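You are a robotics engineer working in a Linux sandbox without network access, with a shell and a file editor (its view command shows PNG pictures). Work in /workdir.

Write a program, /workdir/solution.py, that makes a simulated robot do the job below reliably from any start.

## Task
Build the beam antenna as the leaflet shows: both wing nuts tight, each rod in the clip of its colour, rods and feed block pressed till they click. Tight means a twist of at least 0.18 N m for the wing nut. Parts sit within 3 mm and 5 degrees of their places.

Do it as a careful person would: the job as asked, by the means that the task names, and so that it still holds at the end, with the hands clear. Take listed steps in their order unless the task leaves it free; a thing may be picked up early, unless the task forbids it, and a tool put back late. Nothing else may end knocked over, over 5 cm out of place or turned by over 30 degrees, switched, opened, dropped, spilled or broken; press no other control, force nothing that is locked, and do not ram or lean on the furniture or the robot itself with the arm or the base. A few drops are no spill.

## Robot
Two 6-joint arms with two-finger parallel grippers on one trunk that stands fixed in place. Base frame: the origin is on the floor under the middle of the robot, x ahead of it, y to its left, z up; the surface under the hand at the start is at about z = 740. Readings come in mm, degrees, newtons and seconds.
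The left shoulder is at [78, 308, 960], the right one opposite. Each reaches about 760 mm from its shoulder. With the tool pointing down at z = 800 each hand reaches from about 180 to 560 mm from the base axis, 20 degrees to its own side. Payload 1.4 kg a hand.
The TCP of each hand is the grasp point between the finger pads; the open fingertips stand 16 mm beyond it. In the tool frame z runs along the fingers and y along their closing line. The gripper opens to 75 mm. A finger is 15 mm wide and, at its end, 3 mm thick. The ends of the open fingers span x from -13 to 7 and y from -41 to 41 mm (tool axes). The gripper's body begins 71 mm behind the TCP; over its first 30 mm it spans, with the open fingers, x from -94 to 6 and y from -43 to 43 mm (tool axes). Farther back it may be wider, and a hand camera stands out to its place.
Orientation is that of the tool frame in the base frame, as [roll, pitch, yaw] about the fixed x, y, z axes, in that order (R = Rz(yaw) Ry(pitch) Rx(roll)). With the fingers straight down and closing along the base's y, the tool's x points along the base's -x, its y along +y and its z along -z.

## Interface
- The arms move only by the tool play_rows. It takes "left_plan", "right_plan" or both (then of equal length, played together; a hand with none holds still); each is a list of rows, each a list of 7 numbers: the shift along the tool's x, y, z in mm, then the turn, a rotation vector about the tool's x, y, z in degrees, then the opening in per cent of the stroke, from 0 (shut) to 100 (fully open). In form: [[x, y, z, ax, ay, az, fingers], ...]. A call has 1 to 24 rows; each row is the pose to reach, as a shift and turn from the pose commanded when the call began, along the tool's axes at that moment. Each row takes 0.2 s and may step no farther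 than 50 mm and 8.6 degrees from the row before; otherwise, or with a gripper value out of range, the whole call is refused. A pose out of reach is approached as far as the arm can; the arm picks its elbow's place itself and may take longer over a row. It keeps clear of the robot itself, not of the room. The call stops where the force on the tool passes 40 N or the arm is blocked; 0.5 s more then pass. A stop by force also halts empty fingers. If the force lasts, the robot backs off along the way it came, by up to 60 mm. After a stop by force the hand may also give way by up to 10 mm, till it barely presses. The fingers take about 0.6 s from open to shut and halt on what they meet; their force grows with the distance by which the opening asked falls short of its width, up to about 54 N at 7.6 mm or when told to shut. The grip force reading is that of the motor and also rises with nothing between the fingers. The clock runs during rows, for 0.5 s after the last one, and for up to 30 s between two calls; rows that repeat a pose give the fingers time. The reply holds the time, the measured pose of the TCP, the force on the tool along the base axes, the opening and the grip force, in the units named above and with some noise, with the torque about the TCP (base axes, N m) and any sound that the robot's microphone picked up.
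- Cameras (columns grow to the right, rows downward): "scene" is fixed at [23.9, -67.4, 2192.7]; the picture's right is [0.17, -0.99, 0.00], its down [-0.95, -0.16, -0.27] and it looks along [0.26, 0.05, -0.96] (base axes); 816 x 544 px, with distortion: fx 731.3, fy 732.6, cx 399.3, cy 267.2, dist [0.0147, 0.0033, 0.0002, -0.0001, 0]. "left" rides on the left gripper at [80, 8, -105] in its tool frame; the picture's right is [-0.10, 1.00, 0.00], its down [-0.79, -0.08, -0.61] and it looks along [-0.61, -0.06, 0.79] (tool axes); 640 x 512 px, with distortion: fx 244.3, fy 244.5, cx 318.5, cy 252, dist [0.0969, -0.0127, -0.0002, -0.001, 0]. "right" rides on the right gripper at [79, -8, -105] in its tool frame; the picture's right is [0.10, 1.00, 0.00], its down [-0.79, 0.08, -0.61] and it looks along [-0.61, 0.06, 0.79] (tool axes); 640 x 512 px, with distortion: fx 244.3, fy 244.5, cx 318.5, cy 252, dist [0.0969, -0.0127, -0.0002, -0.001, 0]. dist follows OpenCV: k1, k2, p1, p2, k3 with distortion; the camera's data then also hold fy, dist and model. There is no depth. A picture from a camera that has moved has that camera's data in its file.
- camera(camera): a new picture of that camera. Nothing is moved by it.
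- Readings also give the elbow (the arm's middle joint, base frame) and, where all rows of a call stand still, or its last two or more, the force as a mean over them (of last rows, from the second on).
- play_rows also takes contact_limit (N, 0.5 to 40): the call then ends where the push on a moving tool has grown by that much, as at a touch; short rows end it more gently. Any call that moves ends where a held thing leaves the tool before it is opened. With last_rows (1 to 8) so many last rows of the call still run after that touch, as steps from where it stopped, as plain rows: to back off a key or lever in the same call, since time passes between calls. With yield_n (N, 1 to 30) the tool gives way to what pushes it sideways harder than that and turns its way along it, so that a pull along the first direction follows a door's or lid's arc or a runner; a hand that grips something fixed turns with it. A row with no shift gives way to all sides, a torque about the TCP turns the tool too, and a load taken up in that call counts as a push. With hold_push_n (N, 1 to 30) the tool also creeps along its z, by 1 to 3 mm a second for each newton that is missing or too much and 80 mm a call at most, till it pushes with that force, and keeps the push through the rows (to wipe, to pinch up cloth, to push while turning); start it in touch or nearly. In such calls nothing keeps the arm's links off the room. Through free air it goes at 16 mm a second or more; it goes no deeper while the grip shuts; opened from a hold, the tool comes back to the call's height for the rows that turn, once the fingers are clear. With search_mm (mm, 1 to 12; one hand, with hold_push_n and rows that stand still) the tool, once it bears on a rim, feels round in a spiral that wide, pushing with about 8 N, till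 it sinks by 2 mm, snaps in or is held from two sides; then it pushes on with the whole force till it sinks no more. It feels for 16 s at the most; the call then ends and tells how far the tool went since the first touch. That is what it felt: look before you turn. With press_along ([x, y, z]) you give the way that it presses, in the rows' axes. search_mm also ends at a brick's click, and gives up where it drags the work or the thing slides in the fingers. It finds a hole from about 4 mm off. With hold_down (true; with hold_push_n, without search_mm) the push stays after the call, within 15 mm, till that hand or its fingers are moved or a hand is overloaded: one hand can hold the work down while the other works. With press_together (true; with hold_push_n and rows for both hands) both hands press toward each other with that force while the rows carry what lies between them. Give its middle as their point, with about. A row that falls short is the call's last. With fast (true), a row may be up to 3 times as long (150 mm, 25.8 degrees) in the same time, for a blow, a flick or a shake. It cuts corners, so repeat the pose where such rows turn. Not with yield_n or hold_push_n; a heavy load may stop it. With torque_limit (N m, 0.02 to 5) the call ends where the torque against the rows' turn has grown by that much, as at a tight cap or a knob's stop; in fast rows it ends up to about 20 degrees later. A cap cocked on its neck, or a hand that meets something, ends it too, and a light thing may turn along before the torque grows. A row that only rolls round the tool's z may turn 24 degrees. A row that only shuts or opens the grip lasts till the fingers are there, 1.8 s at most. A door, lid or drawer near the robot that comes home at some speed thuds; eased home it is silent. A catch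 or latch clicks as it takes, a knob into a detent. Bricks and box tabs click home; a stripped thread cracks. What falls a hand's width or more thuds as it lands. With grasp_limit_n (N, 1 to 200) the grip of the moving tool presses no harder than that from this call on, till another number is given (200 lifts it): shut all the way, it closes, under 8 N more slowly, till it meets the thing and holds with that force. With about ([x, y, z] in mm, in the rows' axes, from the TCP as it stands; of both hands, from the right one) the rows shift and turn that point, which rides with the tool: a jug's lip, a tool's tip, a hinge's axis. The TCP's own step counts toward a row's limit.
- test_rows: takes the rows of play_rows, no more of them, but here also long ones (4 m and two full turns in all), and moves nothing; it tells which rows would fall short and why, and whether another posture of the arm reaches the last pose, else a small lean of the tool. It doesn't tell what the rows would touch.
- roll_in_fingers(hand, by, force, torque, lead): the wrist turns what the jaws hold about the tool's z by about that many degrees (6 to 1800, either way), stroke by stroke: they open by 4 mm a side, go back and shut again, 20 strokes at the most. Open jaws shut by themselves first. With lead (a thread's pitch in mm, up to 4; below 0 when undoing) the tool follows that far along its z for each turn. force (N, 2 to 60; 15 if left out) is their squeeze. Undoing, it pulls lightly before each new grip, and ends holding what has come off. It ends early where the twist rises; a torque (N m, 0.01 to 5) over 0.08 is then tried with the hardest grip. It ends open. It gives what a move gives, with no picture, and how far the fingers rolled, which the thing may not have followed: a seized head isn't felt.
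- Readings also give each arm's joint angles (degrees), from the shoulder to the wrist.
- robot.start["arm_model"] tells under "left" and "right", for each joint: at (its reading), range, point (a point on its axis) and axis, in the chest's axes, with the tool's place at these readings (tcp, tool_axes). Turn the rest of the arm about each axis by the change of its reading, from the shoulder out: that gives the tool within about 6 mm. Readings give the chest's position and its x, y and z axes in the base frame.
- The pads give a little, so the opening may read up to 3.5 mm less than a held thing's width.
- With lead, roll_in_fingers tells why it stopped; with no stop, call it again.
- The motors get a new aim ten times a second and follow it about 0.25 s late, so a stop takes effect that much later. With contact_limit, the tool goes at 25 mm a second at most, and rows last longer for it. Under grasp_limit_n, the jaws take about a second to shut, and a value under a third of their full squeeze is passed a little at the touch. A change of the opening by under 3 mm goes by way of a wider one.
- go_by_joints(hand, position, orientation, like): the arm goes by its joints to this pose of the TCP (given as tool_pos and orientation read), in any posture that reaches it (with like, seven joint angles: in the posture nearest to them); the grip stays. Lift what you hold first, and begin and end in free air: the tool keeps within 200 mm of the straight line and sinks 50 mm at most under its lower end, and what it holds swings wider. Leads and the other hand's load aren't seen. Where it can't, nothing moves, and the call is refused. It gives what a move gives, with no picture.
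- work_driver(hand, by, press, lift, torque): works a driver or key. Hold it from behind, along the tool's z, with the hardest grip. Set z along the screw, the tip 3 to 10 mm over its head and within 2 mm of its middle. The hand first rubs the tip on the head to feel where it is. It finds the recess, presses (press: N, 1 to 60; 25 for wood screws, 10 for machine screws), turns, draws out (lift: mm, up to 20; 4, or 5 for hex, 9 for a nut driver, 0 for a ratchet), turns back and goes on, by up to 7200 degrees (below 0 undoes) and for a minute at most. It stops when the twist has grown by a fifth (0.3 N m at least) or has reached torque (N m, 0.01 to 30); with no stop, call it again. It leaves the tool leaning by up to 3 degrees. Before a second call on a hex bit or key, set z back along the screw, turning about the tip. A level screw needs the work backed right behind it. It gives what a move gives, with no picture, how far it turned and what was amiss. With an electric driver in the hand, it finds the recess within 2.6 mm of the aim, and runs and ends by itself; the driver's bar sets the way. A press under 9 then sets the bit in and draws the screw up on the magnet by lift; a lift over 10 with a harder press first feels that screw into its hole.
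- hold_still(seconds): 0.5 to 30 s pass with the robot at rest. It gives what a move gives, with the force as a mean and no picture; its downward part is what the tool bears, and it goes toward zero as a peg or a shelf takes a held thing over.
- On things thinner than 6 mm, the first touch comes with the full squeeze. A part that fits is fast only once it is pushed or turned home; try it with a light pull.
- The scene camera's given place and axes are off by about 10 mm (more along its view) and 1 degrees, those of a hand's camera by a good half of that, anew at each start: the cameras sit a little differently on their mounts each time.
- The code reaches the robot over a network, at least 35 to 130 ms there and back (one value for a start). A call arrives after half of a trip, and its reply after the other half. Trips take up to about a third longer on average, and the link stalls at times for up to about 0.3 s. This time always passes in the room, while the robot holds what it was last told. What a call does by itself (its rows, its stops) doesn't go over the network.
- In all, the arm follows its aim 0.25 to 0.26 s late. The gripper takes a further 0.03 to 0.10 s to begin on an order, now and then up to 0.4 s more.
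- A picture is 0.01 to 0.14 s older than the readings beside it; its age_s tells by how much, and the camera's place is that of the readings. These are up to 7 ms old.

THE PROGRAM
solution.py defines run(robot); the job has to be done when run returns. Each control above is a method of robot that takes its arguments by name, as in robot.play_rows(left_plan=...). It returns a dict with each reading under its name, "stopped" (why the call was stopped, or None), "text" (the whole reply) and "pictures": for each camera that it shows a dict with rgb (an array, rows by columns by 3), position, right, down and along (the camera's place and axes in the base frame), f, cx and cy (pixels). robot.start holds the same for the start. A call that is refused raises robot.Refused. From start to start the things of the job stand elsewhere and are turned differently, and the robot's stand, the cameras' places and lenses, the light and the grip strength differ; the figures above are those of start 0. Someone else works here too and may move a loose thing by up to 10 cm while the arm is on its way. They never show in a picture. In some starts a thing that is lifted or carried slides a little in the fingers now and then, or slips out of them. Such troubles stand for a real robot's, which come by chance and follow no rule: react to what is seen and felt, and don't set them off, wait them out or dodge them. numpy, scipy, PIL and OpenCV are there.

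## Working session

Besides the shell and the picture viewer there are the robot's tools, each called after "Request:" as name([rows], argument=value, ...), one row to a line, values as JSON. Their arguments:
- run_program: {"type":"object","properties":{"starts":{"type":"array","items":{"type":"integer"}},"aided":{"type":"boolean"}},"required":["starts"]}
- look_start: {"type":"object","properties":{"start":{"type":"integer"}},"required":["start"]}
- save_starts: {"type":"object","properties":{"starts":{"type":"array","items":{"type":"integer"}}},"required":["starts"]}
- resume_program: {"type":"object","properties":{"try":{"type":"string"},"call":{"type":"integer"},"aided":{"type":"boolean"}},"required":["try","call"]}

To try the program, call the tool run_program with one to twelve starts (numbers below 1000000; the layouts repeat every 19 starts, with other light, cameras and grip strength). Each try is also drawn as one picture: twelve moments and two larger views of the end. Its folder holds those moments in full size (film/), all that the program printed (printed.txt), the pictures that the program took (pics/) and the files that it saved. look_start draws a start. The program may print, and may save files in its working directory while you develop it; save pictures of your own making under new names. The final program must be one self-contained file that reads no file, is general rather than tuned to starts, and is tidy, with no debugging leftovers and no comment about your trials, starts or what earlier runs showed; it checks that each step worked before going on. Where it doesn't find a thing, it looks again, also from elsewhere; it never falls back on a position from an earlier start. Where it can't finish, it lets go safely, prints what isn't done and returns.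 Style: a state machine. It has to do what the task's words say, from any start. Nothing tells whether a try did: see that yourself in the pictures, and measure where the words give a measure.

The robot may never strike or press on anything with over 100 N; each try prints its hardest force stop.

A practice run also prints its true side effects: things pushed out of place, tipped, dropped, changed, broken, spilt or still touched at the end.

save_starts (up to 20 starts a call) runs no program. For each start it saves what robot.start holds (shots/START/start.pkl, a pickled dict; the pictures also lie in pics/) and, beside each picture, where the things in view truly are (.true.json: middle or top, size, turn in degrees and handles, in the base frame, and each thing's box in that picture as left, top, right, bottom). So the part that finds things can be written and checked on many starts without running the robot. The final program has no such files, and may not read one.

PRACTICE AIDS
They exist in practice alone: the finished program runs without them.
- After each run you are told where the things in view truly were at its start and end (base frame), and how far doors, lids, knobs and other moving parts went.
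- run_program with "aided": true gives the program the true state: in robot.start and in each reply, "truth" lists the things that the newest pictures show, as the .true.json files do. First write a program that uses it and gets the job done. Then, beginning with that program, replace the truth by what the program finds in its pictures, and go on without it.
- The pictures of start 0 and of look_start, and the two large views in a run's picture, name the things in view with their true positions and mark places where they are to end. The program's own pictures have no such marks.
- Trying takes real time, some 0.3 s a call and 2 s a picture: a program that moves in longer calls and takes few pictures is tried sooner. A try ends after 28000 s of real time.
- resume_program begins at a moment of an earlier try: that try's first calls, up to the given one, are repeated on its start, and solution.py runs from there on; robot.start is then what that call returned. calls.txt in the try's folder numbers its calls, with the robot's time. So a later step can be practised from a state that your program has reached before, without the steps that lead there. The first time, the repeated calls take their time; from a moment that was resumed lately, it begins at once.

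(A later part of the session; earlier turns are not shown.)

```bash
cd /workdir; cat src/f_board.py src/g_arm.py
```

```text
# ---------------------------------------------------------------------------- finding the board


def hide_hand(view, tool, opening, margin):
    """Marks the pixels that the camera's own hand covers."""
    mask = np.zeros(view.blind.shape, np.uint8)
    for corners in hand_shape(round(opening)).corners:
        outline = cv2.convexHull(view.pixels(carry(tool, corners)).astype(np.int32))
        cv2.fillConvexPoly(mask, outline, 1)
    view.blind = cv2.dilate(mask, np.ones((2 * margin + 1,) * 2, np.uint8)) > 0


class MatPixels:
    """A picture's pixels that show the pale blue mat, and those of the table round it."""

    def __init__(self, view, middle):
        tones = cv2.GaussianBlur(view.rgb, (0, 0), 1.5).astype(np.float32) + 4
        red, green, blue = np.log(tones).transpose(2, 0, 1)
        colours = np.dstack([blue - red, 2 * green - red - blue, tones.mean(2)])
        grid = np.stack(np.meshgrid(np.arange(-200, 200, 8.0), np.arange(-500, 500, 8.0), [MAT]), -1).reshape(-1, 3)
        pixels = view.pixels(grid + middle)
        seen = view.sample(colours, np.vstack([pixels[view.shows(pixels)], view.lens[:2, 2]]))
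        seen = seen[seen[:, 2] >= 0.55 * np.percentile(seen[:, 2], 80)]
        usual = np.median(seen[seen[:, 0] >= np.percentile(seen[:, 0], 65, method="lower")], axis=0)
        off = colours - usual
        clear = (colours[..., 2] > 0.4 * usual[2]) & ~view.blind
        mat = clear & (off[..., 0] > -0.08) & (off[..., 0] < 0.15) & (abs(off[..., 1]) < 0.1)
        mat = cv2.morphologyEx(mat.astype(np.uint8), cv2.MORPH_OPEN, np.ones((5, 5), np.uint8))
        table = (clear & (off[..., 0] < -0.3)).astype(np.uint8)
        near = np.ones((31, 31), np.uint8)
        groups = [mat, mat & cv2.dilate(table, near), table & cv2.dilate(mat, near)]
        groups = [np.argwhere(group)[:, ::-1] for group in groups]
        groups = [group[np.linspace(0, len(group) - 1, min(len(group), 400)).astype(int)] for group in groups]
        self.inside = np.repeat([1, 1, -1], [len(group) for group in groups])
        self.rays = view.rays(np.vstack(groups)) @ view.pose[:3, :3] if len(self.inside) else np.zeros((0, 3))

    def misfit(self, cameras, tolerance):
        """For rows of camera poses on the bench: how many pixels would fall on the wrong side of the mat's edge."""
        rays = self.rays @ cameras[:, :3, :3].transpose(0, 2, 1)
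        eye = cameras[:, None, :3, 3]
        spots = eye[..., :2] + rays[..., :2] * (MAT - eye[..., 2:]) / np.minimum(rays[..., 2:], -1e-3)
        wrong = np.maximum(np.maximum(MAT_LOW - spots, spots - MAT_HIGH).max(2) * self.inside, 0)
        return (wrong / (wrong + tolerance)).sum(1)


def find_stand(views):
    """Roughly the robot's base frame on the bench, from pictures whose poses are in the base frame."""
    pixels = [MatPixels(view, np.array([480, 0, 0])) for view in views]
    best = np.array([500.0, 0, 0])
    for steps, counts in (((40, 40, 1), (5, 10, 0)), ((12, 12, 3), (3, 3, 3))):
        trials = best + np.array(list(itertools.product(*(range(-n, n + 1) for n in counts)))) * steps
        stands = np.array([turn(-yaw * Z) @ shift(-x, -y, 0) for x, y, yaw in trials])
        cost = sum(p.misfit(stands @ view.pose, 40) for p, view in zip(pixels, views)) + trials[:, 2] ** 2
        best = trials[cost.argmin()]
    return stands[cost.argmin()]


def find_board(view, doubt):
    """Locates a camera whose pose is only roughly known: first by the mat, then by the fixture's edges."""
    pixels, given, random = MatPixels(view, np.zeros(3)), view.pose, np.random.default_rng(0)
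    mean, spread = np.zeros(6), doubt
    for tolerance in np.geomspace(40, 4, 12):
        steps = random.multivariate_normal(mean, spread, 200)
        cameras = np.tile(given, (len(steps), 1, 1))
        cameras[:, :3, :3] = Rotation.from_rotvec(steps[:, 3:], degrees=True).as_matrix() @ given[:3, :3]
        cameras[:, :3, 3] += steps[:, :3]
        cost = pixels.misfit(cameras, tolerance) + (steps @ np.linalg.inv(doubt) * steps).sum(1)
        best = steps[cost.argsort()[:25]]
        mean, spread = best.mean(0), 0.3 * spread + np.cov(best.T)
    view.pose = nudge(given, mean)
    starts = np.vstack([np.zeros(6), random.multivariate_normal(np.zeros(6), spread + doubt / 100, 4)])
    eye = view.pose[:3, 3]
    results = [fit(FIXTURE, nudge(shift(eye), start) @ shift(-eye), [view], doubt, (12, 8, 5, 3, 2), (), np.eye(4),
                   600, eye) for start in starts]
    board = max(results, key=lambda result: result[1])[0]
    view.pose = given
    return inverse(board) @ nudge(given, mean)


# ---------------------------------------------------------------------------- the bench


def shape_of(name):
    return SHAPES[name.split()[0]]


def part_balls(name, pose):
    cloud = shape_of(name).cloud
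    cloud = cloud[np.unique(np.floor(cloud / 4).astype(int), axis=0, return_index=True)[1]]
    return np.c_[carry(pose, cloud), np.full(len(cloud), 1.0)]


def ground(points, margin=2):
    """The height of the mat or the table under these points."""
    inside = ((points[..., :2] > MAT_LOW - margin) & (points[..., :2] < MAT_HIGH + margin)).all(-1)
    return np.where(inside, MAT, TABLE)


def headroom(points):
    """How far these points are from the ground, and from the zones behind and beside the board that are kept free."""
    x, y, z = points[..., 0], abs(points[..., 1]), points[..., 2]
    behind = np.maximum.reduce([0.58 * (z - TABLE) - 0.81 * (x - 178), y - 250, z - 1010])
    beside = np.maximum.reduce([495 - y, 0.7 * (z - 822 - (y - 495)), z - 875])
    return np.minimum.reduce([z - ground(points), behind, beside])


class Obstacles:
    """Surface points that the hand and its load must keep clear of."""

    FAR = 16.0

    def __init__(self, clouds):
        points = np.vstack(clouds)
        self.tree, self.top = cKDTree(points, balanced_tree=False), points[:, 2].max()

    def clearance(self, poses, balls, floor=True):
        """For rows of poses: the least gap that these balls leave, up to FAR."""
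        poses = np.reshape(poses, (-1, 4, 4))
        points = balls[:, :3] @ poses[:, :3, :3].transpose(0, 2, 1) + poses[:, None, :3, 3]
        radius = np.broadcast_to(balls[:, 3], points.shape[:2])
        gaps = np.minimum(headroom(points) - radius if floor else np.full(radius.shape, self.FAR), self.FAR)
        for low, high in ((-9, 6), (6, 15), (15, 50)):
            near = (radius > low) & (radius <= high) & (points[..., 2] - radius < self.top + self.FAR)
            distance = self.tree.query(points[near], eps=0.05, distance_upper_bound=high + self.FAR)[0]
            gaps[near] = np.minimum(gaps[near], distance - radius[near])
        return gaps.min(1)


class Bench:
    """What is known of the bench: where the boom lies, what is on it, and where the loose parts are."""

    BOOM_DOUBT = np.diag([0.6, 1.5, 0.1, 0.02, 0.2, 0.1]) ** 2

    def __init__(self):
        self.boom, self.assembly = np.eye(4), BOOM
        self.mounted, self.loose = {}, {}

    def mount(self, name, seat):
        """Notes a part as sitting on the boom, at a pose in the boom's frame; None takes it off."""
        self.loose.pop(name, None)
        self.mounted = {key: pose for key, pose in {**self.mounted, name: seat}.items() if pose is not None}
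        self.assembly = joined([(BOOM, np.eye(4)), *((shape_of(key), pose) for key, pose in self.mounted.items())])

    def parts(self, without=None):
        return [(shape_of(name), pose) for name, pose in self.loose.items() if name != without]

    def things(self, without=None):
        return [(BOARD, np.eye(4)), (self.assembly, self.boom), *self.parts(without)]

    def obstacles(self, without=None, more=()):
        return Obstacles([carry(pose, shape.cloud) for shape, pose in [*self.things(without), *more]])

    def locate(self, view, doubt, reaches, others, start=None):
        """Finds a picture's camera by the board and the boom, which may have slid in its cradle.

        Gives the camera's pose, the share of edges found, the information on the camera, and the boom's pose.
        """
        eye = view.pose[:3, 3]
        moved = np.eye(4) if start is None else view.pose @ inverse(start)
        lever = lever_matrix(eye - BOOM.middle)
        play = lever @ self.BOOM_DOUBT @ lever.T
        covariance = np.block([[doubt, doubt], [doubt, doubt + play]])
        rest = shift(carry(self.boom, BOOM.middle) * [1, 1, 0]) @ turn(heading(self.boom[:3, 0]) * Z)
        (board, boom), found, information = fit_together(
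            [BOARD, self.assembly], [moved, moved @ rest], [np.eye(4), rest], [view], covariance, eye, reaches,
            [*others, *self.parts()], 450)
        on_boom = information[6:, 6:]
        information = information[:6, :6] + np.linalg.solve(np.eye(6) + on_boom @ play, on_boom)
        found = np.concatenate(found)
        return inverse(board) @ view.pose, found.sum() / (len(found) + 10), information, inverse(board) @ boom


# ---------------------------------------------------------------------------- one arm

BACK_OFF, RISE = 32.0, 26.0


class Trouble(Exception):
    """A step did not work as planned."""


def read_pose(reply, side):
    T = shift(reply[side + "_tool_pos"])
    T[:3, :3] = Rotation.from_euler("xyz", reply[side + "_orientation"], degrees=True).as_matrix()
    return T


def row_lengths(poses):
    """The steps between these poses, as shares of the longest step that a row may take."""
    steps = differences(poses[1:], poses[:-1])
    return np.maximum(np.linalg.norm(steps[:, :3], axis=1) / 50, np.linalg.norm(steps[:, 3:], axis=1) / 8.6)


class Arm:
    """Moves one hand to true poses on the bench, allowing for the soft joints and their friction."""

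    STIFFNESS = np.radians([80, 80, 80, 10, 10, 10])
    FRICTION = np.array([[-0.24, -0.85, -0.55, -0.35, -0.3, -0.3], [0.26, 0.85, 0.4, 0.35, 0.3, 0.33]])
    TUCKED = np.array([0, 5, 95, 76, 90, 0.0])

    def __init__(self, robot, side, bench):
        self.robot, self.side, self.bench, self.sign = robot, side, bench, 1 if side == "left" else -1
        self.chain = Chain(robot.start["arm_model"][side], np.array(robot.start["chest position"]))
        self.mount = inverse(read_pose(robot.start, side)) @ View(robot.start["pictures"][side]).pose
        self.calibration = Calibration(self.chain, np.eye(4), self.mount)
        self.correction, self.load = np.eye(4), None
        self.parking = self.TUCKED + [40 * self.sign * self.chain.axes[0, 2], 0, 0, 0, 0, 0]
        self.take(robot.start)
        self.aim, self.asked, self.aim_known = self.joints, STROKE, False

    def take(self, reply):
        self.reply = reply
        self.joints = self.chain.solve(read_pose(reply, self.side)[None])[0]
        self.opening = float(reply[self.side + "_grip_width"])
        self.force = np.array(reply[self.side + "_wrist_force"], float)
        self.torque = np.array(reply[self.side + "_torque"], float)

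    @property
    def slack(self):
        return self.aim - self.joints

    @property
    def pose(self):
        return self.correction @ self.calibration.tools(self.joints, self.slack)[0]

    @property
    def base(self):
        return carry(self.calibration.stand, self.chain.points[0])

    def solve(self, poses, slack=0.0):
        return self.calibration.joints(inverse(self.correction) @ np.reshape(poses, (-1, 4, 4)), slack)

    def poses(self, joints):
        return self.correction @ self.calibration.tools(joints)

    def room(self, poses):
        return self.chain.room(self.solve(poses))

    def strain(self, tools):
        """A cost for rows of tool poses, and the ways to and from them, that grows as the joints near their limits."""
        back, room = inverse(self.calibration.stand), np.full(len(tools), np.inf)
        for moved in (tools, tools @ shift(0, 0, -BACK_OFF), shift(0, 0, RISE) @ tools):
            if (near := room > 0).any():
                joints = self.chain.solve(back @ moved[near]) - self.calibration.usual_errors
                room[near] = np.minimum(room[near], self.chain.room(joints) + (0 if moved is tools else 2))
        return np.where(room > 4, (np.maximum(0, 16 - room) / 14) ** 2, np.inf)

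    def balls(self, opening=None):
        """The balls that cover the hand and its load."""
        hand = hand_balls(round(self.opening if opening is None else max(opening, self.opening)))
        return hand if self.load is None else np.vstack([hand, part_balls(*self.load)])

    def effort(self, joints, force, point=(0, 0, 0), torque=(0, 0, 0)):
        """How far the aim must lead these joints to put this force at a point of the tool, and this torque."""
        tool, axes, points = self.chain.forward(joints)
        back = self.calibration.stand[:3, :3].T
        lever = (tool[:, :3, :3] @ np.array(point, float) + tool[:, :3, 3])[:, None] - points
        moment = cross(lever, (np.array(force, float) @ back.T).reshape(-1, 1, 3)) / 1000 + back @ np.array(torque)
        return (axes * moment).sum(2) / self.STIFFNESS

    def jump(self, joints):
        """Goes to a posture in free air by an absolute order, after which the aim is known exactly."""
        tool = self.chain.forward(joints)[0][0]
        like = np.zeros(7)
        like[self.chain.used] = joints
        self.take(self.robot.go_by_joints(
            hand=self.side, position=tool[:3, 3].tolist(), like=like.tolist(),
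            orientation=Rotation.from_matrix(tool[:3, :3]).as_euler("xyz", degrees=True).tolist()))
        self.aim, self.aim_known = np.array(joints, float), not self.reply["stopped"]

    def play(self, aims, opening=None, **options):
        """Plays rows through these aims of the joints, with more rows where the steps are too long."""
        aims = np.vstack([self.aim, aims])
        while (lengths := row_lengths(self.chain.forward(aims)[0])).max() > 0.97:
            long = np.flatnonzero(lengths > 0.97)
            aims = np.insert(aims, long + 1, (aims[long] + aims[long + 1]) / 2, axis=0)
        self.asked = self.asked if opening is None else opening
        aims, sounds = aims[1:], ""
        while len(aims):
            tools = self.chain.forward(np.vstack([self.aim, aims[:24]]))[0]
            steps = differences(inverse(tools[0]) @ tools[1:], np.eye(4)[None])
            steps = steps[:np.argmax(np.r_[np.linalg.norm(steps[:, 3:], axis=1), 999] > 168)]
            rows = np.c_[steps, np.full(len(steps), 100 * self.asked / STROKE)].round(4).tolist()
            self.take(self.robot.play_rows(**{self.side + "_plan": rows}, **options))
            sounds += self.reply["text"]
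            if self.reply["stopped"] or "out of reach" in self.reply["text"]:
                self.aim, self.aim_known = self.joints, False
                raise Trouble(f"the {self.side} arm stopped: {self.reply['stopped'] or 'out of reach'}")
            self.aim, aims = aims[len(rows) - 1], aims[len(rows):]
        return sounds

    def grip(self, opening, rows=3):
        self.play([self.aim] * rows, opening)

    def lead(self, path):
        """How far the aim must lead each posture of a path for the joints to overcome their friction."""
        lead, anchor, leads = self.slack.clip(*self.FRICTION), self.joints, []
        for joints in path:
            moved = abs(joints - anchor) > 0.03
            lead = np.where(moved, np.where(joints > anchor, self.FRICTION[1], self.FRICTION[0]), lead)
            anchor = np.where(moved, joints, anchor)
            leads.append(lead)
        return np.array(leads)

    def travel(self, path, pace=0.8, opening=None, rest=1):
        """Follows a path of postures from the present one, easing in and out; pace 1 is the top speed."""
        path = np.vstack([self.joints, path])
        gone = np.r_[0, np.cumsum(row_lengths(self.chain.forward(path)[0]) + 1e-6)]
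        ramp = 1 + 2.5 * min(1, pace + 0.2)
        count = int(np.ceil(gone[-1] / pace + ramp))
        k = np.arange(count) + 0.5
        speed = np.minimum(1, np.minimum(k / ramp, ((count - k) / (ramp + 0.5)) ** 1.5))
        steps = np.column_stack([np.interp(np.cumsum(speed) / speed.sum() * gone[-1], gone, q) for q in path.T])
        aims = steps + self.lead(steps)
        return self.play(np.vstack([aims, *[aims[-1]] * rest]), opening)

    def transit(self, goal, opening=None):
        """Goes to a posture through free air, on as low a way as clears everything."""
        if not self.aim_known:
            self.jump(self.joints)
        self.correction = np.eye(4)
        obstacles, balls, share = self.bench.obstacles(), self.balls(opening), np.linspace(0, 1, 49)[:, None]
        best = None
        for tuck, lift in ((0, 0), (0, 4), (0.15, 3), (0, 9), (0.3, 6), (0.1, 14), (0.5, 9), (0.8, 9), (1, 15)):
            wait = min(0.25, 0.012 * lift + 0.2 * tuck)
            path = self.joints + (goal - self.joints) * ease((share - wait) / (1 - 2 * wait))
            rise = ease(np.minimum(share, 1 - share) / 0.35)
            path += rise * (tuck * (self.TUCKED - path) * [0, 1, 1, 1, 1, 0] - [0, lift, 0, 0, 0, 0])
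            poses = self.poses(path)
            gaps, gone = obstacles.clearance(poses, balls), np.r_[0, np.cumsum(row_lengths(poses))]
            wanted = np.minimum(14, np.minimum(gaps[0] + 12 * gone, gaps[-1] + 12 * (gone[-1] - gone)) - 1)
            lack = (wanted - gaps).max()
            if best is None or lack < best[0]:
                best = lack, path, (gaps - np.minimum(0, wanted)).min()
            if lack <= 0:
                break
        if best[2] < -1:
            raise Trouble(f"the {self.side} arm has no free way")
        self.travel(best[1][1:], 0.85, opening, 2)

    def park(self):
        if abs(self.joints - self.parking).max() > 4:
            self.transit(self.parking)

    def viewpoint(self, target, height, swing=0):
        """A posture with the hand at this height from which the camera looks as steeply as it can at the target."""
        azimuth, mount = heading(target - self.base), self.calibration.mount
        sight, poses, slants = unit(mount[:3, 2] - 0.38 * mount[:3, 1]), [], []
        for lean, back, side in itertools.product(range(0, 41, 8), (6, 0), (0, -25, 25)):
            T = turn(azimuth * Z) @ turn(-lean * Y) @ turn((swing + side) * Z) @ turn(back * Y) @ DOWN
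            ray, eye = T[:3, :3] @ sight, T[:3, :3] @ mount[:3, 3]
            distance = (height + eye[2] - target[2]) / max(-ray[2], 0.2)
            poses.append(shift(target - distance * ray - eye) @ T)
            slants.append(distance + abs(side))
        poses = np.array(poses)
        good = (self.room(poses) > 6) & (self.bench.obstacles().clearance(poses, self.balls(STROKE)) > 10)
        return self.solve(poses[np.argmin(np.where(good, slants, np.inf))])[0] if good.any() else None

    def line(self, start, goal):
        """The postures along a straight line between two poses."""
        count = int(3 * row_lengths(np.array([start, goal]))[0]) + 1
        return self.solve([blend(start, goal, (k + 1) / count) for k in range(count)])

    def slide(self, goal, pace=0.3, opening=None, rest=1):
        path = self.line(self.pose, goal)
        if self.chain.room(path).min() < -6:
            raise Trouble(f"the {self.side} arm cannot reach there")
        lead = self.lead(path)[-1]
        return self.travel(path + self.solve(goal, lead) - path[-1], pace, opening, rest)

    def settle(self, goal, within=0.7, tries=4, point=(0, 0, 0), height=2.0):
        """Nudges the joints, each from the side on which it rests, till a point of the tool is at its goal."""
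        for attempt in range(tries + 1):
            off = difference(goal @ shift(point), self.pose @ shift(point))
            if attempt == tries or (norm(off[:2]) < within and abs(off[2]) < height and norm(off[3:]) < 1.5):
                return off
            error, due = self.nudges(off, point, np.array([within, within, height, 1.5, 1.5, 1.5]))
            lead = np.where(due, self.FRICTION[(error > 0).astype(int), range(6)], self.slack)
            lead = np.where(due & (self.slack * error > 0), (lead + self.slack) / 2, lead)
            play = self.calibration.errors(self.joints, lead) - self.calibration.errors(self.joints, self.slack)
            aim = self.joints + error - play[0] + lead
            self.play([self.aim + share * (aim - self.aim) for share in (0.6, 0.9, 1)])

    def nudges(self, off, point, tolerance):
        """The turns of as few joints as will do, for a small move of a point of the tool."""
        place = self.poses(self.joints + np.vstack([np.zeros(6), 0.1 * np.eye(6)])) @ shift(point)
        J = differences(place[1:], place[:1]).T / 0.1 / tolerance[:, None]
        best = None
        for due in itertools.product((False, True), repeat=6):
            used = J * due
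            error = np.linalg.solve(used.T @ used + 0.05 * np.eye(6), used.T @ (off / tolerance))
            flips = np.array(due) * (0.1 + 0.15 * (self.slack * error < 0))
            cost = norm(J @ error - off / tolerance) ** 2 + flips.sum() + 0.05 * error @ error
            if best is None or cost < best[0]:
                best = cost, error, np.array(due)
        return best[1:]

    def picture(self):
        picture = self.robot.camera(camera=self.side)["pictures"][self.side]
        self.joints = self.chain.solve((View(picture).pose @ inverse(self.mount))[None])[0]
        return picture

    def study_fingers(self, pictures, opening):
        """Finds how the camera sits on the hand from pictures of the empty fingers."""
        views = [View(picture) for picture in pictures]
        for view in views:
            view.pose = self.calibration.mount
        shape, eye, doubt = hand_shape(round(opening, 1)), views[0].pose[:3, 3], Calibration.DOUBT[30:]
        starts = sorted(itertools.product((0, -5, 5, -10, 10), (0, -4, 4, -8, 8), (0, -7, 7, -14, 14)), key=norm)
        results = []
        for start in starts:
            results.append(fit(shape, shift(start), views, doubt, (6, 4, 2), prior=np.eye(4), most=120, pivot=eye))
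            if len(results) > 6 and max(result[1] for result in results) > 0.78:
                break
        pose = max(results, key=lambda result: result[1])[0]
        pose, found, information = fit(shape, pose, views, doubt, (3, 2), prior=np.eye(4), pivot=eye)
        if found > 0.55:
            self.calibration.add_glance(inverse(pose) @ views[0].pose, information / len(views))
        return found

    def look(self, picture=None, learn=True):
        """Takes a picture and locates it on the bench, which also teaches the calibration and finds the boom."""
        view, calibration, bench = View(picture or self.picture()), self.calibration, self.bench
        view.pose, doubt = calibration.expect(self.joints, self.slack)
        expected, tool = view.pose, view.pose @ inverse(calibration.mount)
        hide_hand(view, tool, self.opening, 3 if calibration.glances else 14)
        others = [(shape_of(self.load[0]), tool @ self.load[1])] if self.load else []
        blur = 240 * np.sqrt(np.trace(doubt[:3, :3]) / 200 ** 2 + np.radians(1) ** 2 * np.trace(doubt[3:, 3:]))
        start = find_board(view, doubt) if blur > 9 else None
        pose, view.found, information, boom = bench.locate(view, doubt, (7, 4, 2), others, start)
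        if view.found < 0.55:
            pose, view.found, information, boom = bench.locate(view, 9 * doubt, (14, 8, 4, 2), others, start)
        if view.found > 0.52:
            view.pose, bench.boom = pose, boom
            if learn:
                calibration.add_sight(self.joints, self.slack, pose, information)
        self.correction = view.pose @ inverse(calibration.expect(self.joints, self.slack)[0])
        view.tool, view.surprise = view.pose @ inverse(calibration.mount), difference(pose, expected)
        return view
```

```bash
cd /workdir; cat src/f_parts.py
```

```text
# ---------------------------------------------------------------------------- finding the parts

AREA = np.array([[-235.0, -490], [225, 490]])


def kind_of(name):
    return "rod" if name in CLIPS else name.split()[0]


def leaning(down):
    """The pose in which this direction of a part points down."""
    down = unit(np.array(down, float))
    return inverse(frame(Y if abs(down[0]) > 0.9 else X, -down))


RESTS = {"rod": [leaning(down) for down in (-Z, X, Z)],
         "feed": [leaning(down) for down in (-Z, X, Y, (0.55, 0, 0.83))],
         "nut": [leaning(down) for down in (-Z, Y, (0, 0.92, 0.39), (0.77, 0, -0.64), Z)],
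         "bracket": [leaning(down) for down in (-Z, Y, (0.22, 0, 0.97))]}
HUB = np.array(list(itertools.product((-8, 8), (-12, -9, 9, 12), (11, 16, 21))), float)
HUES = {"brown": 196, "red": 220, "orange": 173, "yellow": 142, "green": 78, "blue": -11, "feed": 281}
RARITY = {"rod": (0, 0.01, 0.03), "feed": (0, 0.02, 0.05), "nut": (0, 0.02, 0.08), "bracket": (0, 0.1, 0.05)}
CORES = {"rod": 15.8 * Z, "feed": 15 * Z, "nut": 8 * Z, "bracket": 4 * Z}


@dataclasses.dataclass
class Sighting:
    """A part that was recognised, how well it matched, and by how much it beat other ways of lying."""
    name: str
    pose: np.ndarray
    score: float
    margin: float = 0.0

    @property
    def sure(self):
        return self.score > 0.58 and self.margin > 0.08


def mark_odd(view, bench):
    """Notes how unlike the bare mat or table each pixel is, from 1 to 255, or 0 where that cannot be told."""
    red, green, blue = np.log(cv2.GaussianBlur(view.rgb.astype(np.float32), (0, 0), 1) + 10).transpose(2, 0, 1)
    light, hue = (red + green + blue) / 3, np.dstack([blue - red, 2 * green - red - blue])
    high, wide = light.shape
    grid = np.stack(np.meshgrid(np.arange(0, wide, 8) + 3.5, np.arange(0, high, 8) + 3.5), -1)
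    spots = [cv2.resize(view.on_level(grid, z).reshape(*grid.shape[:2], 3).astype(np.float32), (wide, high))[..., :2]
             for z in (MAT, TABLE)]
    top, foot = (np.maximum(MAT_LOW - spot, spot - MAT_HIGH).max(2) for spot in spots)
    view.blind = view.blind | view.covered([(bench.assembly, bench.boom)], 2)
    free = ~(view.blind | view.covered([(BOARD, np.eye(4))], 2) | (grown(top < 0, 2) & grown(top > 0, 2)))
    free &= ((top < 0) | ~grown(foot < 0, 2)) & (spots[1][..., 0] > AREA[0, 0])
    slope = cv2.erode(cv2.dilate(np.hypot(*np.gradient(light)), np.ones((5, 5))), np.ones((7, 7)))
    view.odd, view.white = np.zeros(light.shape, np.uint8), None
    for zone, sample, tolerance in ((top < 0, top < -3, (0.1, 0.1, 0.05)), (top > 0, (top > 3) & (foot < 35), (0.25, 0.2, 0.1))):
        lights, hues = light[sample & free][::5], hue[sample & free][::5]
        if len(lights) < 60:
            continue
        usual = np.linalg.norm(hues - np.median(hues, axis=0), axis=1)
        usual = usual <= max(3 * tolerance[0], np.median(usual))
        if view.white is not None:
            usual &= hues[:, 0] < max(view.white[1] - 0.28, np.median(hues[usual, 0]))
            tolerance = np.multiply(tolerance, np.clip((view.white[1] - np.median(hues[:, 0])) / 0.75, 0.5, 1))
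        rows = np.c_[lights, hues][usual][np.argsort(lights[usual])]
        curve = np.array([np.median(group, axis=0) for group in np.array_split(rows, 8)])
        view.white = curve[5] if view.white is None else view.white
        off = sum(((hue[..., k] - np.interp(light, curve[:, 0], curve[:, k + 1])) / tolerance[k]) ** 2 for k in (0, 1))
        plain = (zone & free & (off < 0.5)).astype(np.float32)
        level = (cv2.blur(plain * light, (41, 41)) + 0.01 * curve[4, 0]) / (cv2.blur(plain, (41, 41)) + 0.01)
        off += np.maximum((light - level) / 0.22, (level - light) / 0.7) ** 2 + (slope / tolerance[2]) ** 2
        off = off ** 2
        view.odd[zone & free] = (1 + 254 * off / (1 + off))[zone & free]


def filled(views, points):
    """How surely these points lie in something, by all pictures that show them, and the weight of those pictures."""
    total, weights = np.zeros(points.shape[:-1], np.float32), np.zeros(points.shape[:-1], np.float32)
    for view in views:
        u, v = np.moveaxis(np.rint(view.pixels(points)).astype(int), -1, 0)
        high, wide = view.odd.shape
        odd = view.odd[v.clip(0, high - 1), u.clip(0, wide - 1)] * ((u >= 0) & (u < wide) & (v >= 0) & (v < high))
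        weight = (odd > 0) * (250 ** 2 / ((points - view.pose[:3, 3]) ** 2).sum(-1)) ** 2
        total, weights = total + weight * np.log(0.15 + odd / 300), weights + weight
    return (np.exp((total - 0.06) / (weights + 0.06)) - 0.15) / 0.85, weights


def likely_spots(views, area):
    """Where small things stand out from the ground, the clearest first."""
    grid = np.stack(np.meshgrid(*(np.arange(low, high, 3.0) for low, high in area.T), [0], indexing="ij"), -1)[:, :, 0]
    grid[..., 2] = ground(grid)
    inside = np.mean([filled(views, grid + height * Z)[0] for height in (4, 10, 16)], axis=0).astype(np.float32)
    core, body, around = (cv2.GaussianBlur(inside, (0, 0), width) for width in (1.2, 3.5, 13))
    score = (core + body) / 2
    peaks = (score == cv2.dilate(score, np.ones((9, 9), np.uint8))) & (core > 0.3) & (score > 1.1 * around + 0.1)
    peaks &= (headroom(grid + 12 * Z) > -12) & (abs(grid[..., :2]) > (14, 245)).any(-1)
    return grid[peaks][np.argsort((1.5 * around - score)[peaks])]


def model(kind):
    return SHAPES["blue" if kind == "rod" else kind]


def laid(kind, pose):
    """This pose raised or lowered till the part touches the ground."""
    points = carry(pose, model(kind).cloud)
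    return shift(0, 0, (ground(points, -3) - points[:, 2]).max()) @ pose


@functools.lru_cache(maxsize=None)
def templates(kind):
    """For each way that a part may lie: its poses, and for each pose points inside it and a halo round it."""
    shape, core = model(kind), CORES[kind]
    inside = np.vstack([corners.mean(0) + 0.85 * (shape.cloud[shape.within(k)] - corners.mean(0))
                        for k, corners in enumerate(shape.corners)])
    cell = 3 if kind == "nut" else 7
    inside = thinned(inside - core + cell / 2, cell) + core - cell / 2
    if kind == "rod":
        inside = np.vstack([inside[abs(inside[:, 1]) < 14], core + np.outer(np.r_[-65:-17:3, 20:66:3], Y)])
    ring = 6.5 * np.array([[np.cos(t), np.sin(t), 0] for t in np.arange(8) * np.pi / 4])
    groups = []
    for rest in RESTS[kind]:
        leans = {"rod": [a * cross(rest[:3, 1], Z) for a in (-19, -10, 10, 19)],
                 "bracket": [22 * X, -22 * X, 14 * Y, -14 * Y]}.get(kind)
        for choices in filter(None, ([0 * X], leans)):
            group = []
            for lean in choices:
                lying = turn(lean) @ rest @ shift(-core)
                halo = (carry(lying, thinned(shape.cloud, 4))[:, None] + ring).reshape(-1, 3)
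                halo = halo[cKDTree(carry(lying, shape.cloud)[:, :2]).query(halo[:, :2])[0] > 4.2]
                halo = halo[np.linspace(0, len(halo) - 1, len(inside)).astype(int)]
                points = np.vstack([carry(lying, inside), halo, carry(lying, shape.hull)]).astype(np.float32)
                turns = [turn(yaw * Z) for yaw in range(0, 360, 5 if kind == "rod" else 10)]
                group += [(T @ lying, carry(T, points).astype(np.float32)) for T in turns]
            groups.append([choices is not leans, *(np.array(column) for column in zip(*group))])
    return len(inside), groups


def guesses(views, spot, kinds, count):
    """For each kind of part and way of lying, so many poses near this spot that best fit what stands out."""
    reach = 95 if "rod" in kinds else 70
    ticks = [np.arange(-reach, reach + 1, 2.5)] * 2 + [np.arange(0, 66, 2.5)]
    corner = np.array([spot[0] - reach, spot[1] - reach, TABLE])
    space = filled(views, np.stack(np.meshgrid(*ticks, indexing="ij"), -1) + [spot[0], spot[1], TABLE])[0]
    strides = np.array(space.strides) // space.itemsize
    for kind in kinds:
        half, groups = templates(kind)
        sides = range(-10, 11, 2) if kind == "bracket" else range(-4, 5)
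        steps = np.array(list(itertools.product(sides, sides, [0])))
        for flat, poses, points in groups:
            hull = points[:, 2 * half:] + spot * [1, 1, 0]
            middle = np.c_[np.tile(spot[:2], (len(poses), 1)), (ground(hull, -3) - hull[..., 2]).max(1)]
            cells = np.rint((points[:, :2 * half] + middle[:, None] - corner) / 2.5).astype(np.int32) @ strides
            weights = np.repeat([1, -1], half).astype(np.float32) / half
            scores = np.array([space.take(cells + step @ strides, mode="clip") @ weights for step in steps])
            scores -= (0.004 if kind == "bracket" else 0.015) * np.linalg.norm(steps, axis=1)[:, None]
            for _ in range(count * (2 if kind == "feed" else 1)):
                step, k = np.unravel_index(scores.argmax(), scores.shape)
                if scores.max() > 0.25 / count:
                    yield kind, flat, laid(kind, shift(middle[k] + 2.5 * steps[step]) @ poses[k])
                alike = np.einsum("nij,ij->nj", poses[:, :3, :3], poses[k, :3, :3])
                alike = (abs(alike[:, :2]) > 0.95).all(1) & (alike[:, 2] > 0.95)
                scores[np.ix_(np.linalg.norm(steps - steps[step], axis=1) < (4 if kind == "rod" else 99), alike)] = 0


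def other_ways(kind, pose):
    """The poses in which a part would look much the same as in this one."""
    core, length = carry(pose, CORES[kind]), Y if kind in ("rod", "feed") else X
    for rest, half in itertools.product(RESTS[kind], (0, 180)):
        yaw = heading(pose[:3, :3] @ length) - heading(rest[:3, :3] @ length) + half
        if half == 0 or abs(rest[2, 2]) < 0.99:
            yield kind, True, laid(kind, shift(core) @ turn(yaw * Z) @ rest @ shift(-CORES[kind]))


def best_views(views, spot, most=4):
    probes = spot + np.array(list(itertools.product((-18, -6, 6, 18), (-18, -6, 6, 18), [12])))
    weights = np.array([filled([view], probes)[1].mean() for view in views])
    return [views[k] for k in np.argsort(-weights)[:most] if weights[k] > 0.08 * weights.max()]


def colour_at(views, points):
    """The lightness and the hue that these points show, against those of a grey as light as the mat."""
    rows = [np.zeros((0, 4))]
    for view in views:
        pixels = view.pixels(points)
        if view.white is not None and (seen := view.shows(pixels)).any():
            red, green, blue = np.log(view.sample(view.tones(), pixels[seen]).reshape(-1, 3) + 10).T
            tint = np.c_[(red + green + blue) / 3, blue - red, 2 * green - red - blue] - view.white
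            rows.append(np.c_[tint, np.maximum(red, blue)])
    rows = np.vstack(rows)
    if not len(rows):
        return np.zeros(3)
    unbleached = rows[rows[:, 3] <= max(np.log(245), np.percentile(rows[:, 3], 25))]
    return np.median(unbleached[:, :3], axis=0) + [0, 0.15, 0.04]


def colour_misfit(colour, name):
    """How badly a colour suits a part; up to 1 is usual."""
    light, strength = colour[0], norm(colour[1:])
    if name in HUES:
        return abs(wrap(heading(colour[1:]) - HUES[name])) / 11 + max(0, 0.42 - strength) / 0.08
    return strength / 0.22 + {"black": max(0, light + 1), "white": max(0, -0.8 - light)}.get(name, 0) / 0.15


def ends_swapped(views, pose):
    """Whether the white rod's purple socket shows where this pose has its plug, or white where it has the socket."""
    rim = np.array([(x, y, 0) for x in (-6, 6) for y in range(-6, 7, 3)], float)
    wrong = []
    for view, (points, purple) in itertools.product(views, ((rim + 31.8 * Z, True), (rim * [0.8, 0.8, 1], False))):
        points = points[~SHAPES["white"].hides(carry(inverse(pose), view.pose[:3, 3]), points)]
        if len(points) > 4 and (colour := colour_at([view], carry(pose, points))).any():
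            wrong.append((colour[2] < -0.25) != purple)
    return np.mean(wrong) if wrong else 0.5


def recognise(views, spot, names, things, obstacles, thorough=False):
    """Which of these parts lies at a spot, and how. None if nothing fits."""
    def tried(kind, flat, pose):
        doubt = [3, 3, 0.6, 1, 1, 5] if flat else [3, 3, 2, 6, 6, 5]
        pose = fit(model(kind), pose, views, doubt, (10, 3), things, most=110)[0]
        inside = carry(pose, thinned(model(kind).cloud, 5))
        colour = colour_at(views, carry(pose, HUB) if kind in ("rod", "feed") else inside)
        misfit, name = min((colour_misfit(colour, name), name) for name in names if kind_of(name) == kind)
        pose, found, _ = fit(shape_of(name), pose, views, [1, 1, 1, 4, 4, 3], (3, 2), things, most=110)
        touch = min(pose[2, 3] - laid(kind, pose)[2, 3], obstacles.tree.query(inside, distance_upper_bound=20)[0].min())
        empty = 0.55 - filled(views, inside)[0].mean()
        flaws = np.maximum([abs(touch) - 1.5, misfit - 1.3, empty], 0) @ [0.03, 0.15, 0.6]
        flaws += RARITY[kind][np.searchsorted((40, 135), angle(pose[:3, 2], Z))]
        if name == "white":
            flaws += 0.1 * ends_swapped(views, pose)
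        return Sighting(name.split()[0], pose, found - flaws)

    colour = colour_at(views, spot + np.array(list(itertools.product((-4, 0, 4), (-4, 0, 4), (10, 16)))))
    kinds = {kind_of(name) for name in names}
    if norm(colour[1:]) > 0.85:
        kinds &= {"rod", "feed"}
    if colour_misfit(colour, "feed") > 3.5:
        kinds -= {"feed"}
    held = [("rod", True, shift(*place, MAT + 3.8)) for place in HOLDERS if norm(spot[:2] - place) < 30]
    starts = [*guesses(views, spot, sorted(kinds), 2 if thorough else 1), *(held if "rod" in kinds else ())]
    results = sorted((tried(*start) for start in starts), key=lambda r: -r.score)
    if not results or results[0].score < 0.25:
        return None
    random, best = np.random.default_rng(0), results[0]
    for _ in range(3 if thorough else 1):
        close = sorted((r for r in results if r.score > best.score - 0.08), key=lambda r: r.score)
        for kind, result in {kind_of(r.name): r for r in close}.items():
            results += [tried(*start) for start in other_ways(kind, result.pose)]
        for step in random.standard_normal((10 * thorough, 6)) * [6, 6, 0, 10, 10, 4]:
            near = sorted(results, key=lambda r: -r.score)[random.choice([0, 0, 0, 1, 2]) % len(results)]
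            kind, core = kind_of(near.name), shift(CORES[kind_of(near.name)])
            results.append(tried(kind, False, laid(kind, nudge(near.pose @ core, step) @ inverse(core))))
        best = max(results, key=lambda r: r.score)
    best.margin = best.score - max([0.3] + [r.score for r in results if kind_of(r.name) != kind_of(best.name)
                                           or angle(r.pose[:3, 2], best.pose[:3, 2]) > 35])
    return best


def find_parts(views, names, bench, area=AREA):
    """Looks for these parts in the pictures.

    Gives the best sighting of each that was seen, and the spots where something else or nothing certain lies.
    """
    things = [item for item in bench.things() if not any(item[1] is bench.loose.get(name) for name in names)]
    obstacles = Obstacles([carry(pose, shape.cloud) for shape, pose in things])
    for view in views:
        if view.odd is None:
            mark_odd(view, bench)
    holders = [np.array([*place, MAT]) for place in HOLDERS if (area[0] < place).all() and (place < area[1]).all()]
    spots, sightings, doubtful, wanted = list(likely_spots(views, area)), [], [], list(names)
    spots[len(names):len(names)] = holders

    def explained(spot):
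        whole = not any(spot is holder for holder in holders)
        return any(np.linalg.norm((carry(pose, shape.cloud if whole else [shape.middle]) - spot)[:, :2], axis=1).min() < 8
                   for shape, pose in things[2:])

    for thorough, queue in ((False, spots), (True, doubtful)):
        for spot in list(queue[:len(wanted) + 4] if thorough else queue[:2 * len(names) + 20]):
            if not wanted or explained(spot):
                continue
            seen = recognise(best_views(views, spot), spot, wanted, things, obstacles, thorough)
            if seen and seen.sure:
                wanted.remove(next(name for name in wanted if name.split()[0] == seen.name))
                things.append((SHAPES[seen.name], seen.pose))
            elif not thorough and (seen or not any(spot is holder for holder in holders)):
                doubtful.append(spot)
            sightings += [seen] * bool(seen)
    found = {}
    for seen in sorted(sightings, key=lambda r: -r.score - r.sure):
        free = [name for name in names if name.split()[0] == seen.name and name not in found]
        core = carry(seen.pose, CORES[kind_of(seen.name)])
        if free and all(norm(core - carry(r.pose, CORES[kind_of(r.name)])) > 16 for r in found.values()):
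            found[free[0]] = seen
    return found, [spot for spot in doubtful if not explained(spot)]
```

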